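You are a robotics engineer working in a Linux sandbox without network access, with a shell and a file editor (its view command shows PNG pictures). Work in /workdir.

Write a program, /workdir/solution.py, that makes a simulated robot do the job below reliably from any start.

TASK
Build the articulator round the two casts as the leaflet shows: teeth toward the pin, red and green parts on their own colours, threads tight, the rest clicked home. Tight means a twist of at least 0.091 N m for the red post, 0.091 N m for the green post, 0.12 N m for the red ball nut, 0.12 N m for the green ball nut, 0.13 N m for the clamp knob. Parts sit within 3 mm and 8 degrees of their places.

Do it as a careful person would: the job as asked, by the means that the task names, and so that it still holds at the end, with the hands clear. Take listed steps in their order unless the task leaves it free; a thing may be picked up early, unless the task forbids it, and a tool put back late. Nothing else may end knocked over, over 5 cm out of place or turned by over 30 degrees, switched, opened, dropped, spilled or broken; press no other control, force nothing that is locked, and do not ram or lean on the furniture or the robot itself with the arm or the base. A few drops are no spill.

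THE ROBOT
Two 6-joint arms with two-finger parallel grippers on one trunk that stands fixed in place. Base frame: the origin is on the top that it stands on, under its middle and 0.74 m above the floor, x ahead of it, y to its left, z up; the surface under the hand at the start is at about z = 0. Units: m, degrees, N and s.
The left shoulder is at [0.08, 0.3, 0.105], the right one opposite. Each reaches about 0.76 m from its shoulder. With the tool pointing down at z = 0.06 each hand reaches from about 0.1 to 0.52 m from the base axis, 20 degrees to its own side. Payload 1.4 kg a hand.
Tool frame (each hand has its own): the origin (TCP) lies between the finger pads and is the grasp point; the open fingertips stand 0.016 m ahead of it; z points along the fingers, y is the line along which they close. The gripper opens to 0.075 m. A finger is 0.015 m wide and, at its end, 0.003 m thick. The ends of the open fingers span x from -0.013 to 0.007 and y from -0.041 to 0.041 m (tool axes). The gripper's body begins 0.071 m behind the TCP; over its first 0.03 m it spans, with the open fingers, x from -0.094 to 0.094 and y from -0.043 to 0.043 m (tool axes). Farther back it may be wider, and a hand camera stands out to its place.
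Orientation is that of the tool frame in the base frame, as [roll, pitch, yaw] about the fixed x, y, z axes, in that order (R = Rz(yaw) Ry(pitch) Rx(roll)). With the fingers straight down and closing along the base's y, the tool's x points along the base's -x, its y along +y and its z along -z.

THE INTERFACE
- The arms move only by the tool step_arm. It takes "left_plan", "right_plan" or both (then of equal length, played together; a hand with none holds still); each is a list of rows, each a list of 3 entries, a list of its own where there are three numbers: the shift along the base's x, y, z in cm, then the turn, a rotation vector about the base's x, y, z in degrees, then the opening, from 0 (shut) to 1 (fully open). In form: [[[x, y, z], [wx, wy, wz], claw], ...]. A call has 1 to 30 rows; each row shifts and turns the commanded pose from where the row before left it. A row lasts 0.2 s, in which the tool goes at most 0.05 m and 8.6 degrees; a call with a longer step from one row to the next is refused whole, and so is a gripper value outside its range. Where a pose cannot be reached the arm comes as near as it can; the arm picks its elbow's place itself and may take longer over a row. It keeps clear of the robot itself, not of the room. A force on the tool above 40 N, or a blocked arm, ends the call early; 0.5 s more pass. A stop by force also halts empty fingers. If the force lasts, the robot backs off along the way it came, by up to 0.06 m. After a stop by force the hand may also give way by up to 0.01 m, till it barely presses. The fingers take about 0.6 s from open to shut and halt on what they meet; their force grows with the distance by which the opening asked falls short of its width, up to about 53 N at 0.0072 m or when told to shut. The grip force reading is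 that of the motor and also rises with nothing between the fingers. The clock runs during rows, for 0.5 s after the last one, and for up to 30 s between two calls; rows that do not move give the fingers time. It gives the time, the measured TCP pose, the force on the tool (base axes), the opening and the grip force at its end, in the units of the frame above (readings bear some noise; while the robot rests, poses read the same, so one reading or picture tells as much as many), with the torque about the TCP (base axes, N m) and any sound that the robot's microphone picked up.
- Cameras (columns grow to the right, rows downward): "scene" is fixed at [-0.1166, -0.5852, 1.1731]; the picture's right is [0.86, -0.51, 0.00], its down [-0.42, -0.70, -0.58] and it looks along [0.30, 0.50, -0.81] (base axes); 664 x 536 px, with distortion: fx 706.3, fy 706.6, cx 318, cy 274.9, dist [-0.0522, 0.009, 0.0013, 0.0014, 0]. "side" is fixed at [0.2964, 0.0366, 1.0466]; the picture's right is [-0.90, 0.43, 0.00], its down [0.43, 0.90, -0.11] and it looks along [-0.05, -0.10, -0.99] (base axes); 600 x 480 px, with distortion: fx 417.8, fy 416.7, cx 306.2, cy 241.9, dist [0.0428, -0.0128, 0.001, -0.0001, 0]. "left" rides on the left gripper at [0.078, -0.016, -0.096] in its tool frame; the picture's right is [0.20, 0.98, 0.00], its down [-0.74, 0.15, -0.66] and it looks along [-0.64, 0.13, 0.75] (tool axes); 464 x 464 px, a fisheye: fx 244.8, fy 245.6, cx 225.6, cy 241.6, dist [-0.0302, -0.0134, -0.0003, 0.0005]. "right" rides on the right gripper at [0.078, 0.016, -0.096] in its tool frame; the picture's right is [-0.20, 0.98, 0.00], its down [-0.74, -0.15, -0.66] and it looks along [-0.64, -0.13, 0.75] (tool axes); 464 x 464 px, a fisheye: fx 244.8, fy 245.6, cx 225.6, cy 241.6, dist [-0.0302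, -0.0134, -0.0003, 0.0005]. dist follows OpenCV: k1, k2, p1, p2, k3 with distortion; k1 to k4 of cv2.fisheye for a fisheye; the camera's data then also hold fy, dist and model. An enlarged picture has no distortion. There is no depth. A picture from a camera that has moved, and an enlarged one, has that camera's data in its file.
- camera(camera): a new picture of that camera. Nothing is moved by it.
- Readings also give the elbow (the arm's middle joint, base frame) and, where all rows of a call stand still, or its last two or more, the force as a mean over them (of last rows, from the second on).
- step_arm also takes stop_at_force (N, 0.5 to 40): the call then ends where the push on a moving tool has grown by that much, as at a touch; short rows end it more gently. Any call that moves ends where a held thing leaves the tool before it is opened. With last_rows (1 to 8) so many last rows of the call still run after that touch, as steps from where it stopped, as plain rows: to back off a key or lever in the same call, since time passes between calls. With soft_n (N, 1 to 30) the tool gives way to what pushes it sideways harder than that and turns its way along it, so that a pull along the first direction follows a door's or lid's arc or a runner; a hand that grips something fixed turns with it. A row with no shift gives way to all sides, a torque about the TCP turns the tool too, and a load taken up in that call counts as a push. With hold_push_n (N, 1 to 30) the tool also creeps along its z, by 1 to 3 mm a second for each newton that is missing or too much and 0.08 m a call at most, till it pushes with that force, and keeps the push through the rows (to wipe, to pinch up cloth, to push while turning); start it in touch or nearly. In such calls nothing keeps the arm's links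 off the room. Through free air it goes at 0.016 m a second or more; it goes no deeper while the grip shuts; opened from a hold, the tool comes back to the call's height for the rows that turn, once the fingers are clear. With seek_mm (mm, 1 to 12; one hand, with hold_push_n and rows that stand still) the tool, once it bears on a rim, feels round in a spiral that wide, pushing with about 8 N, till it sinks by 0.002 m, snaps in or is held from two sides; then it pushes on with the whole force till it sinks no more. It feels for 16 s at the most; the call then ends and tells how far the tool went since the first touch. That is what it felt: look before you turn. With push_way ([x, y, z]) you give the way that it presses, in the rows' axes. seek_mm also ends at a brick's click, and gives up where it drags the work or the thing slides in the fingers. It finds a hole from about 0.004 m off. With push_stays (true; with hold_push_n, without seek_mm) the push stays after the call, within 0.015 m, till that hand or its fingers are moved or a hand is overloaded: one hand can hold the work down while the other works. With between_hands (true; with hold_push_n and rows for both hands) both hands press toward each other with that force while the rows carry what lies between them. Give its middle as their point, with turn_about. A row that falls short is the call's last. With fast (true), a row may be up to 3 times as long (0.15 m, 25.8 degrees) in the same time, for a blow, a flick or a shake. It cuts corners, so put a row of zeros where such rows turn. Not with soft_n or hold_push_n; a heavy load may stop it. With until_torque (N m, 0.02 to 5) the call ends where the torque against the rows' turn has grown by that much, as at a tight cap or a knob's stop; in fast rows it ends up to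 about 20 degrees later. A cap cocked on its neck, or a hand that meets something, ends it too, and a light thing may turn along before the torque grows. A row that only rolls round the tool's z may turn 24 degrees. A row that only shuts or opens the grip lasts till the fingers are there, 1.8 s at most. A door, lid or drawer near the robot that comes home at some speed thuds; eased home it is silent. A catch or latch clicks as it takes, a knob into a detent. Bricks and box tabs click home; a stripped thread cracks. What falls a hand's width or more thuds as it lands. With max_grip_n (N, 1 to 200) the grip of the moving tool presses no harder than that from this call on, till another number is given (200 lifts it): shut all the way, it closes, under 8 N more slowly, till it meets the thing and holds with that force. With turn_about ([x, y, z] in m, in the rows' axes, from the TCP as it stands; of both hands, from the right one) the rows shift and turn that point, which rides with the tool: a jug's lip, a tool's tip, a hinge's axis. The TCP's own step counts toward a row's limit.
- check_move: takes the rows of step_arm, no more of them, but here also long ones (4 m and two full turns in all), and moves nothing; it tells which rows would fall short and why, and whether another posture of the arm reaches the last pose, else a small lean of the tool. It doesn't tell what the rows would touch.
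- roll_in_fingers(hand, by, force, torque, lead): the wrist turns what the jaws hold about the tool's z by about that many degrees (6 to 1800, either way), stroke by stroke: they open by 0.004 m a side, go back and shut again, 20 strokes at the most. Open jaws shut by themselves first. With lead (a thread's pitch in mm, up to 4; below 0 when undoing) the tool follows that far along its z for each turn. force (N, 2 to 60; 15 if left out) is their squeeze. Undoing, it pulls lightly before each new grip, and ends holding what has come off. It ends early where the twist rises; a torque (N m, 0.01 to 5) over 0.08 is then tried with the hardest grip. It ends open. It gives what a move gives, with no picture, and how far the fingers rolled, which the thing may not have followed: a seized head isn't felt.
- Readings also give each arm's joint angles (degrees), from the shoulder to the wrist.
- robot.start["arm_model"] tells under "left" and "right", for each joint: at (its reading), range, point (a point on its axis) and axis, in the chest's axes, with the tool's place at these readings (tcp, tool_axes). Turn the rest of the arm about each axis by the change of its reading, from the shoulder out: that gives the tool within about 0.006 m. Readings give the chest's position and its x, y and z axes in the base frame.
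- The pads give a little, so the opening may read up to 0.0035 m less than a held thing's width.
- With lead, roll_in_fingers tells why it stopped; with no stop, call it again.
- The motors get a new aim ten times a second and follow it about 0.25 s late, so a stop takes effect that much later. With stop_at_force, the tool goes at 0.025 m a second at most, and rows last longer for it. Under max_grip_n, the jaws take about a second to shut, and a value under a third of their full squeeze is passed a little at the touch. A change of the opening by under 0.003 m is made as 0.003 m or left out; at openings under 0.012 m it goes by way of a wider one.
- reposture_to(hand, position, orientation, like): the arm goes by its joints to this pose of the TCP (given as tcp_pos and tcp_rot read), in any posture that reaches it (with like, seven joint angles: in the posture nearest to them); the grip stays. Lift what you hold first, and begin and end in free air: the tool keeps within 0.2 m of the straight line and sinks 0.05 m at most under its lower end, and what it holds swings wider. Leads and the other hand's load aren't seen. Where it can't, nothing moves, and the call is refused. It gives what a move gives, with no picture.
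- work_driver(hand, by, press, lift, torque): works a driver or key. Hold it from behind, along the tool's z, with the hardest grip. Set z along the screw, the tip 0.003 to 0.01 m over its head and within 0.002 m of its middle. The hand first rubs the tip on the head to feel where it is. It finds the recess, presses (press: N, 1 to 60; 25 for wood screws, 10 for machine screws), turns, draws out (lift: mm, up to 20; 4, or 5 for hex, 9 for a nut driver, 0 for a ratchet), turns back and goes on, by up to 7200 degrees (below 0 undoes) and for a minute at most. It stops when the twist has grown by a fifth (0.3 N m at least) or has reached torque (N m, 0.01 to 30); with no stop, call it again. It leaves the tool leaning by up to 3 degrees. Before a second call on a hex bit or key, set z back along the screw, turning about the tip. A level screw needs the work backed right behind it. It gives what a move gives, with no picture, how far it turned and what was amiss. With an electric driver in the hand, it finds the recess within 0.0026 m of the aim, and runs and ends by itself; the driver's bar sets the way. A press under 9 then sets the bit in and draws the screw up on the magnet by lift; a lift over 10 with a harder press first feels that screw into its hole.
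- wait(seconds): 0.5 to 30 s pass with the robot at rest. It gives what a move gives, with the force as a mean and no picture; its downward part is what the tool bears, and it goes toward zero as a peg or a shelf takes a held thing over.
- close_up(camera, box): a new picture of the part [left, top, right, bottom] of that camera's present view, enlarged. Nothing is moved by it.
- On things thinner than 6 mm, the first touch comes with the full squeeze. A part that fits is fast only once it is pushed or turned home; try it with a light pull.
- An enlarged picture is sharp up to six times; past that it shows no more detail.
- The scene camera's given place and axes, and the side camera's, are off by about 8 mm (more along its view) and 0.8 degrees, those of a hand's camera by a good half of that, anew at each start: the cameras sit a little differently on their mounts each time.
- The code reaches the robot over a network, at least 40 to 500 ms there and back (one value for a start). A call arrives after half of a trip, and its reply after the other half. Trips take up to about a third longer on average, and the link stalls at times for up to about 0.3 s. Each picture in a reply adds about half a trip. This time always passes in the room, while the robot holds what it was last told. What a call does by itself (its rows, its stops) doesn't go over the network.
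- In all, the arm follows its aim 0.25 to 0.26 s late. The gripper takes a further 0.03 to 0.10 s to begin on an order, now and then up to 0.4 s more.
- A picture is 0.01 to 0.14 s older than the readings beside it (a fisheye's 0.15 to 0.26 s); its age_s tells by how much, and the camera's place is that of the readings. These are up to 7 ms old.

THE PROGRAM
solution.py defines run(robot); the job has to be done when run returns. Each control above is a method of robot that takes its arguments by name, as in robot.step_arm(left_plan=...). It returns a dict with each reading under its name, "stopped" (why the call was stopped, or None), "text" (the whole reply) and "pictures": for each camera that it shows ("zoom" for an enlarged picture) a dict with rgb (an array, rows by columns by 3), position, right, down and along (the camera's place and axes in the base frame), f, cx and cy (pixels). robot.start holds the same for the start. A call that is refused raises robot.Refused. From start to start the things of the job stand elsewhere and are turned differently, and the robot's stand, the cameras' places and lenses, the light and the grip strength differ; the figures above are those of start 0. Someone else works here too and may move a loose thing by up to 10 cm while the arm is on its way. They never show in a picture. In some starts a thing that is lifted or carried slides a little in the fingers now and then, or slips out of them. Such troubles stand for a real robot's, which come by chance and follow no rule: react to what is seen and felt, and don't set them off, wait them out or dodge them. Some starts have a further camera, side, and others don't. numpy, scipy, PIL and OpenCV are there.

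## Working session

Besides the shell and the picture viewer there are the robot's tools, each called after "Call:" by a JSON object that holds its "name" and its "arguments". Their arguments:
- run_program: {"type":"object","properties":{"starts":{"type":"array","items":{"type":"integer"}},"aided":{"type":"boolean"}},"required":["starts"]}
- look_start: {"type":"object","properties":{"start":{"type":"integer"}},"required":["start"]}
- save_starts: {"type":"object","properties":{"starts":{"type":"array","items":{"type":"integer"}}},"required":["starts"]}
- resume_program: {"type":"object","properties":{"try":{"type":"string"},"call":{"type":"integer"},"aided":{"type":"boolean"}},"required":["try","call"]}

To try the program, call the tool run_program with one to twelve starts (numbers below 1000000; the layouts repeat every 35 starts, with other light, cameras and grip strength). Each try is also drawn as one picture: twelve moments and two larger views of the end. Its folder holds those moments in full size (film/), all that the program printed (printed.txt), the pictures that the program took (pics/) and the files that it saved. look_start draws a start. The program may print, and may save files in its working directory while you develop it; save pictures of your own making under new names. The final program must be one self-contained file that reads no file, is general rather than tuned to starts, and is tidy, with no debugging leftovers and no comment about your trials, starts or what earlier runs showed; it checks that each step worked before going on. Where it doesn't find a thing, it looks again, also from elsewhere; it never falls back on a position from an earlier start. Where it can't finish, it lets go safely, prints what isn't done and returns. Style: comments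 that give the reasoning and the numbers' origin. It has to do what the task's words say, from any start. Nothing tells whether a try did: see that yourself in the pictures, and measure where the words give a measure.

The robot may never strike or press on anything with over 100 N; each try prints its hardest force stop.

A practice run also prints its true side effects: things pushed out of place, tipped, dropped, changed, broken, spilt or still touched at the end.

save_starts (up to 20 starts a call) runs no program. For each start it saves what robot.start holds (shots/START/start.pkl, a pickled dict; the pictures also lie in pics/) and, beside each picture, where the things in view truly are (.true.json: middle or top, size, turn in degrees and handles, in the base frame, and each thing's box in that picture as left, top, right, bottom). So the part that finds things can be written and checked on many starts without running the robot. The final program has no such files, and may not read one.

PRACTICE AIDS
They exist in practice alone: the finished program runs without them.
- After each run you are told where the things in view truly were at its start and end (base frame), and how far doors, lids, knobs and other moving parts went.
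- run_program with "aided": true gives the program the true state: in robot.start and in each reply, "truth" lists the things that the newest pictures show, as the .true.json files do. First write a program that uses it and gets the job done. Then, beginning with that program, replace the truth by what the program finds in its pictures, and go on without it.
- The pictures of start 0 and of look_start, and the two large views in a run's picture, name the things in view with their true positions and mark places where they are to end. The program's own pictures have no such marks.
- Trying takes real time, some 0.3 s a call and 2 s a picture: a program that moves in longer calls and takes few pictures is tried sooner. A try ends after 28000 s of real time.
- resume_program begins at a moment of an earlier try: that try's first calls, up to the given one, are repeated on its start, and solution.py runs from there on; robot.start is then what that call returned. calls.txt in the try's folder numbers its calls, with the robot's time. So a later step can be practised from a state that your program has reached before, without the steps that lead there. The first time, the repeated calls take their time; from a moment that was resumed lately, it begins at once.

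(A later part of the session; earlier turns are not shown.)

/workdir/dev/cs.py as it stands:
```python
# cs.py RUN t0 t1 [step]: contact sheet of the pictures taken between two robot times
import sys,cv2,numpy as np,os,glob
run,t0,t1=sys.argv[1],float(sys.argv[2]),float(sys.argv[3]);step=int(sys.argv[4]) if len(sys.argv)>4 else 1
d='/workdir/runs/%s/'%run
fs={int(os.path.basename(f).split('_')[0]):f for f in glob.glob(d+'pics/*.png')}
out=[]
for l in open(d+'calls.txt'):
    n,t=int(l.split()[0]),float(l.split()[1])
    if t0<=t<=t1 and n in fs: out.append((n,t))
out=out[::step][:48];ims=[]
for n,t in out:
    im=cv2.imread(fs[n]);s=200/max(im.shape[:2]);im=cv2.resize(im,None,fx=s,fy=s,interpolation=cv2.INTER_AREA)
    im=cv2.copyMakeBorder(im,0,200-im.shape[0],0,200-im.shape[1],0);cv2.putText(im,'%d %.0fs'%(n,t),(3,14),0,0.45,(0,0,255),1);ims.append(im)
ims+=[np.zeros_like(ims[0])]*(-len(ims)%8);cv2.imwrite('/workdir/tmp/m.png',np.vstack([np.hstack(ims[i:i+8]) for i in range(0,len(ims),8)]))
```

View /workdir/tmp/m1.png

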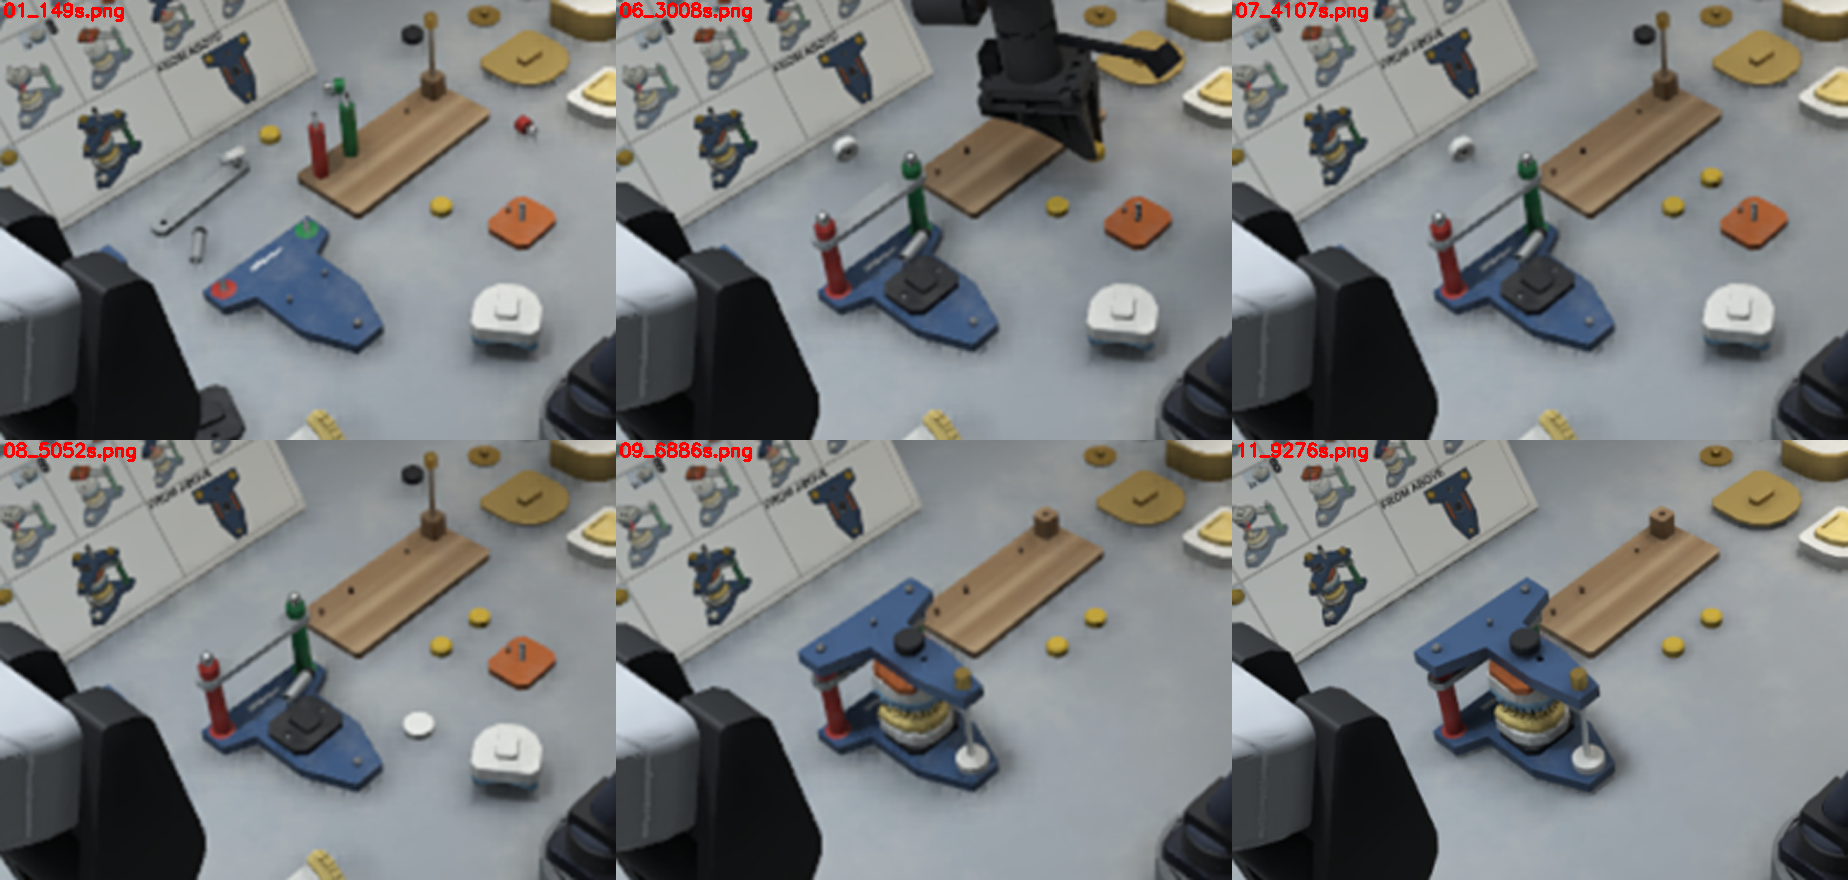

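View /workdir/tmp/m2.png

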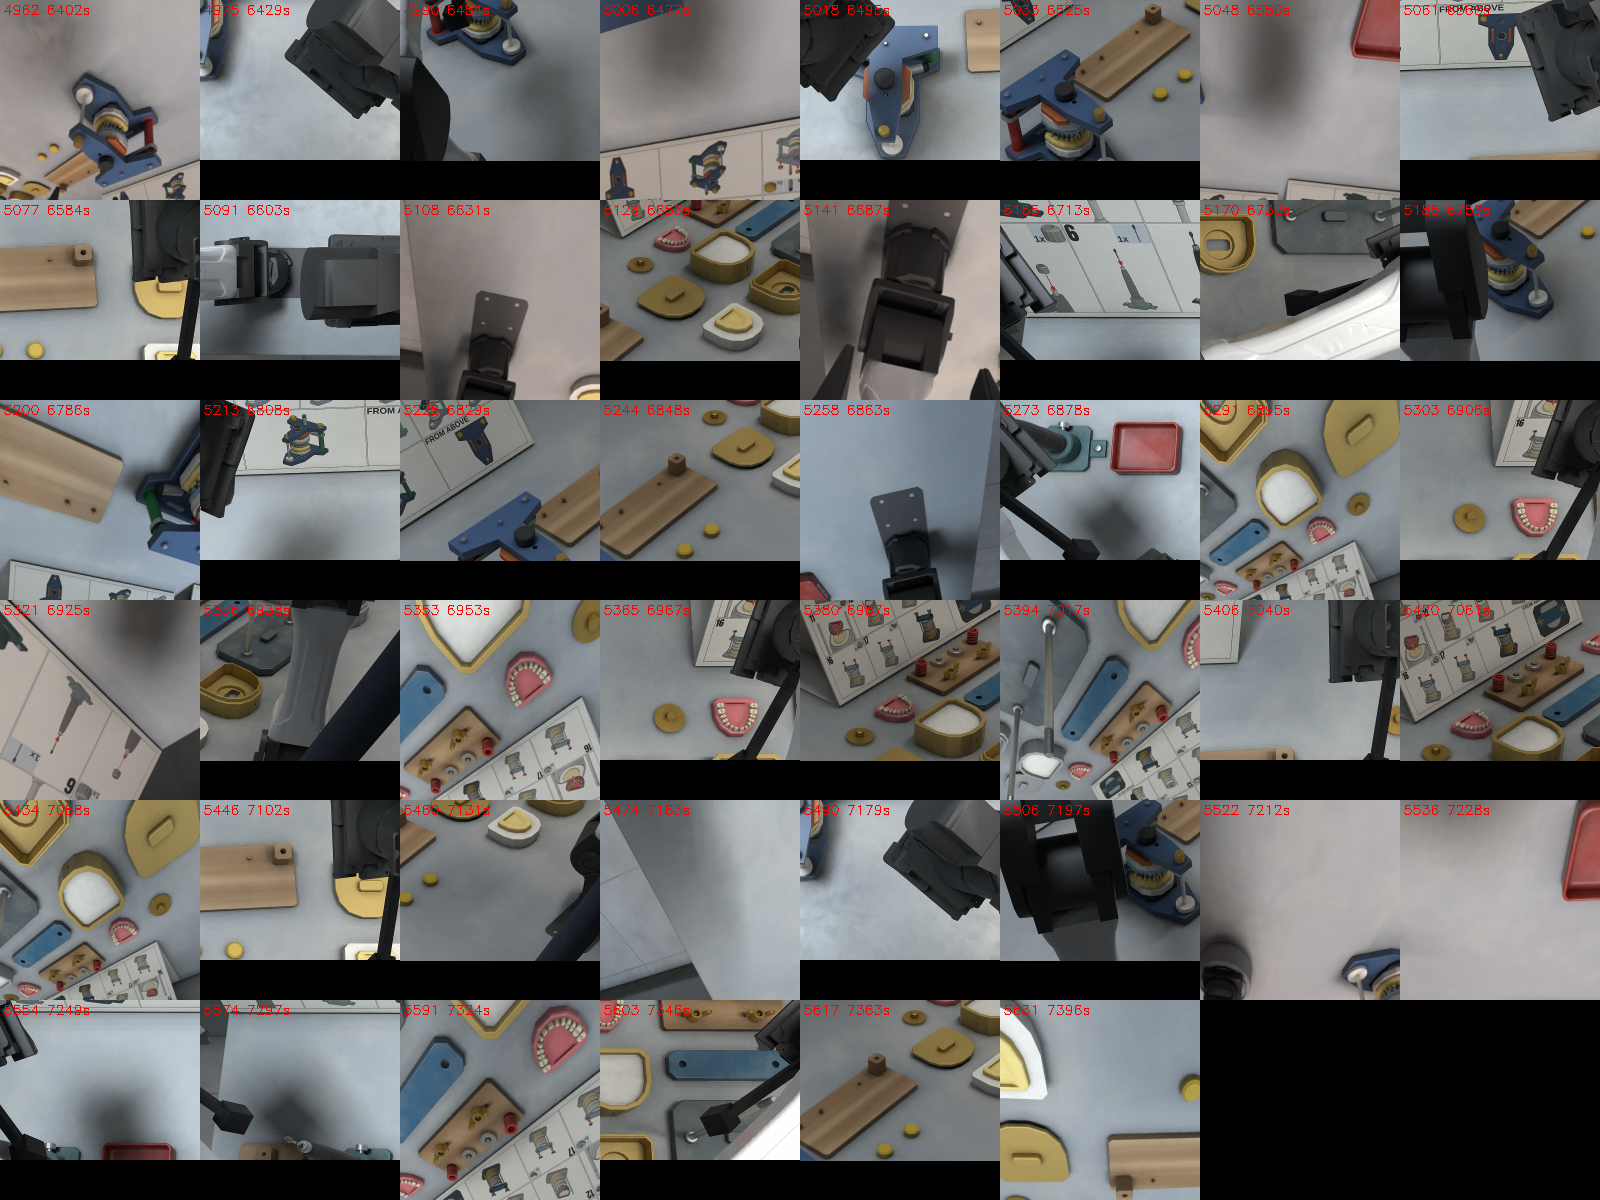

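```bash
cd /workdir && python3 dev/cs.py 043_start142 150 330 1; cp tmp/m.png tmp/m1.png; python3 dev/cs.py 043_start142 1560 2900 9; cp tmp/m.png tmp/m2.png
```

```text
(no output)
```

View /workdir/tmp/m1.png

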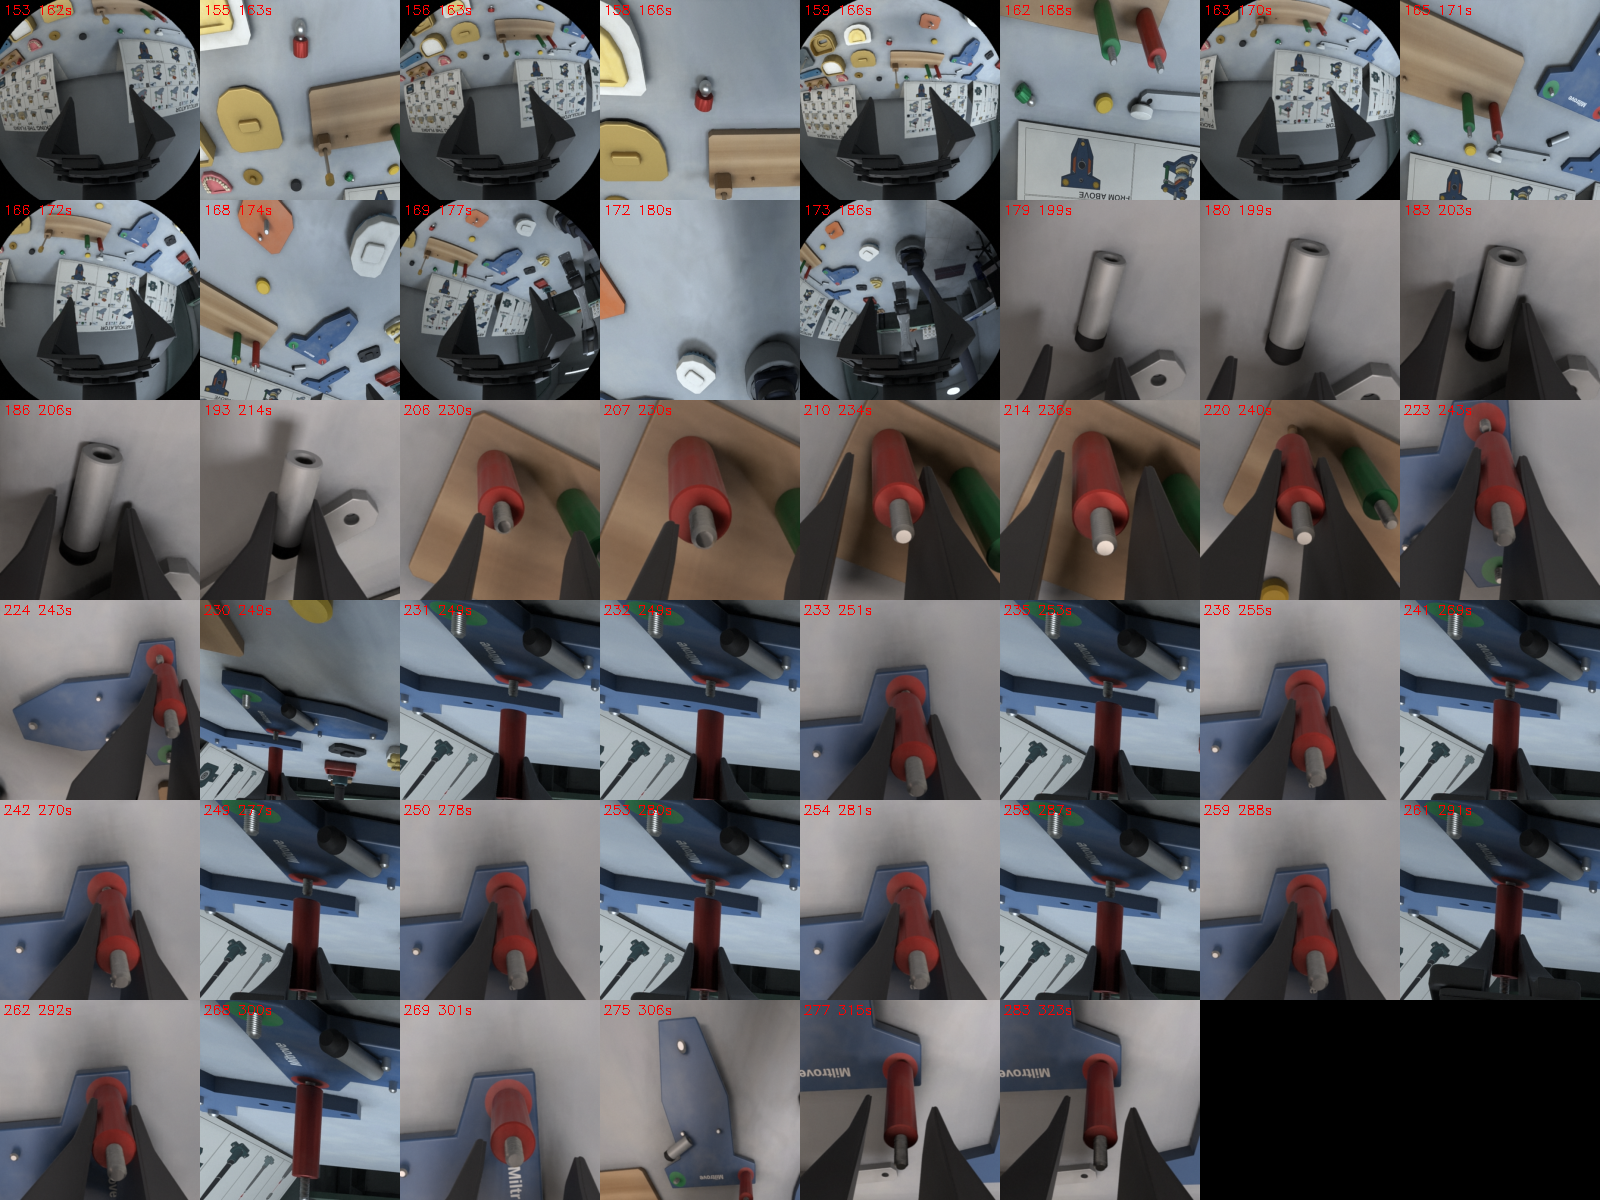

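View /workdir/tmp/m2.png

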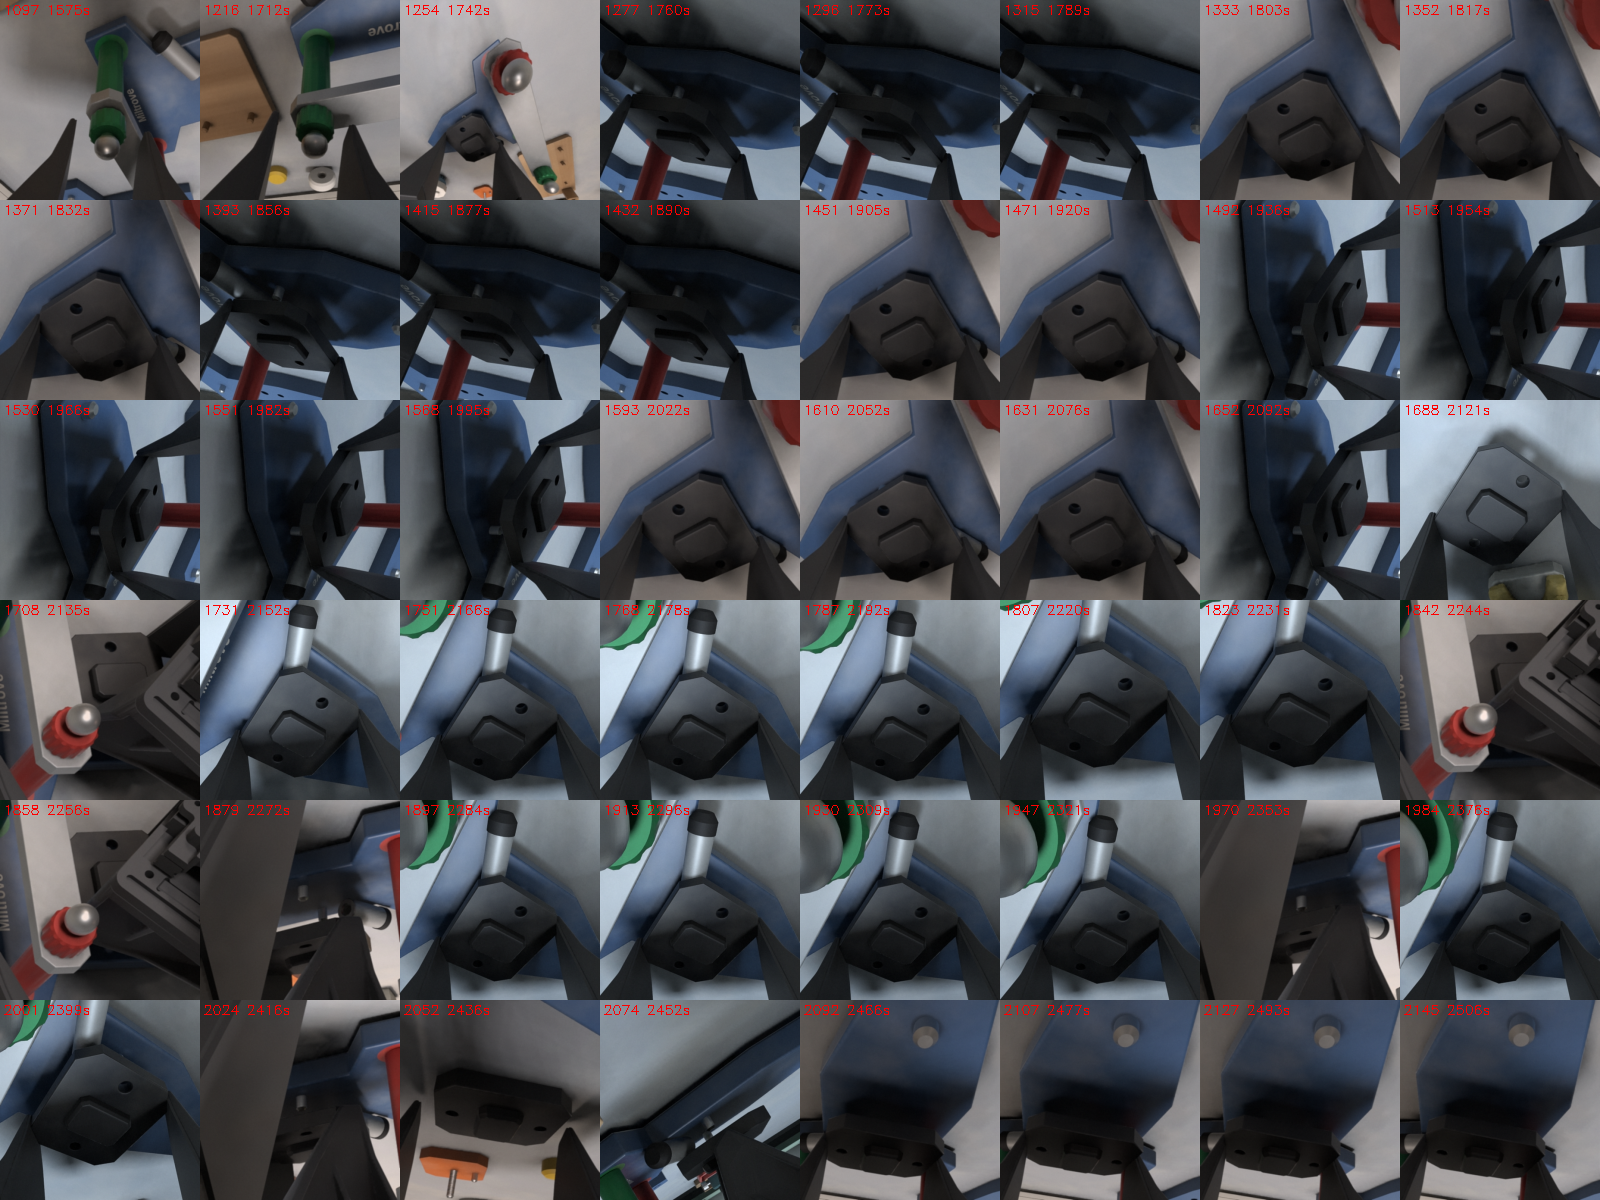

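```bash
cd /workdir && cmp solution.py runs/043_start145/solution.py && echo "identical to the tested file" && grep -nE "^(import|from) " solution.py && echo "--- file access / debug / truth:" && grep -nE "open\(|pickle|imread|imwrite|np\.load|np\.save|truth|pdb|TODO|XXX" solution.py; echo "--- prints:"; grep -n "print(" solution.py; echo "--- mentions of trials:"; grep -niE "\b(trials?|start [0-9]+|layouts?|earlier runs?|debug|run [0-9]+)\b" solution.py; cd /tmp && mkdir -p iso && cp /workdir/solution.py iso/ && cd iso && python3 -c "import solution; print('imports alone:', callable(solution.run))"; sed -n 1,32p /workdir/solution.py
```

```text
identical to the tested file
10:from the side, and screwed tight or clicked home. A step counts only once it has been seen, felt or heard
13:import contextlib
14:import itertools
15:import math
16:import re
17:from collections import namedtuple
19:import cv2
20:import numpy as np
21:from scipy import ndimage
22:from scipy.spatial import ConvexHull
23:from scipy.spatial.distance import cdist
24:from scipy.spatial.transform import Rotation
--- file access / debug / truth:
--- prints:
3122:                print(f"{part.name}, attempt {attempt + 1}: {setback}")
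3145:        print("Given up:", setback)
3148:    print("Not done: " + ", ".join(left) if left else "The articulator is built.")
--- mentions of trials:
imports alone: True
"""Builds the dental articulator of the leaflet with two soft arms.

The leaflet's order is: lower frame, posts, cross bar, ball nuts, black plate and pin table, lower cast,
upper cast, orange plate, upper frame, guide pin and clamp knob, support pin and joint caps.

The pegs forgive about a millimetre, while the arms' readings are off by degrees. So nothing is done by
the readings alone. All cameras first survey the bench, and each part is found by laying the edges of its
shape on the pictures. The same fits calibrate the arms and the cameras. Each part is then taken (by way
of the bench if it needs another grip or hand), lowered on its pegs while the other hand's camera watches
from the side, and screwed tight or clicked home. A step counts only once it has been seen, felt or heard
to have worked; otherwise the hands are cleared and it is begun again from a new look.
"""
import contextlib
import itertools
import math
import re
from collections import namedtuple

import cv2
import numpy as np
from scipy import ndimage
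from scipy.spatial import ConvexHull
from scipy.spatial.distance import cdist
from scipy.spatial.transform import Rotation

MM = 0.001
DEG = math.pi / 180
X, Y, Z = np.eye(3)


class Setback(Exception):
    """A step did not work out, and is to be tried again from a new look."""
```

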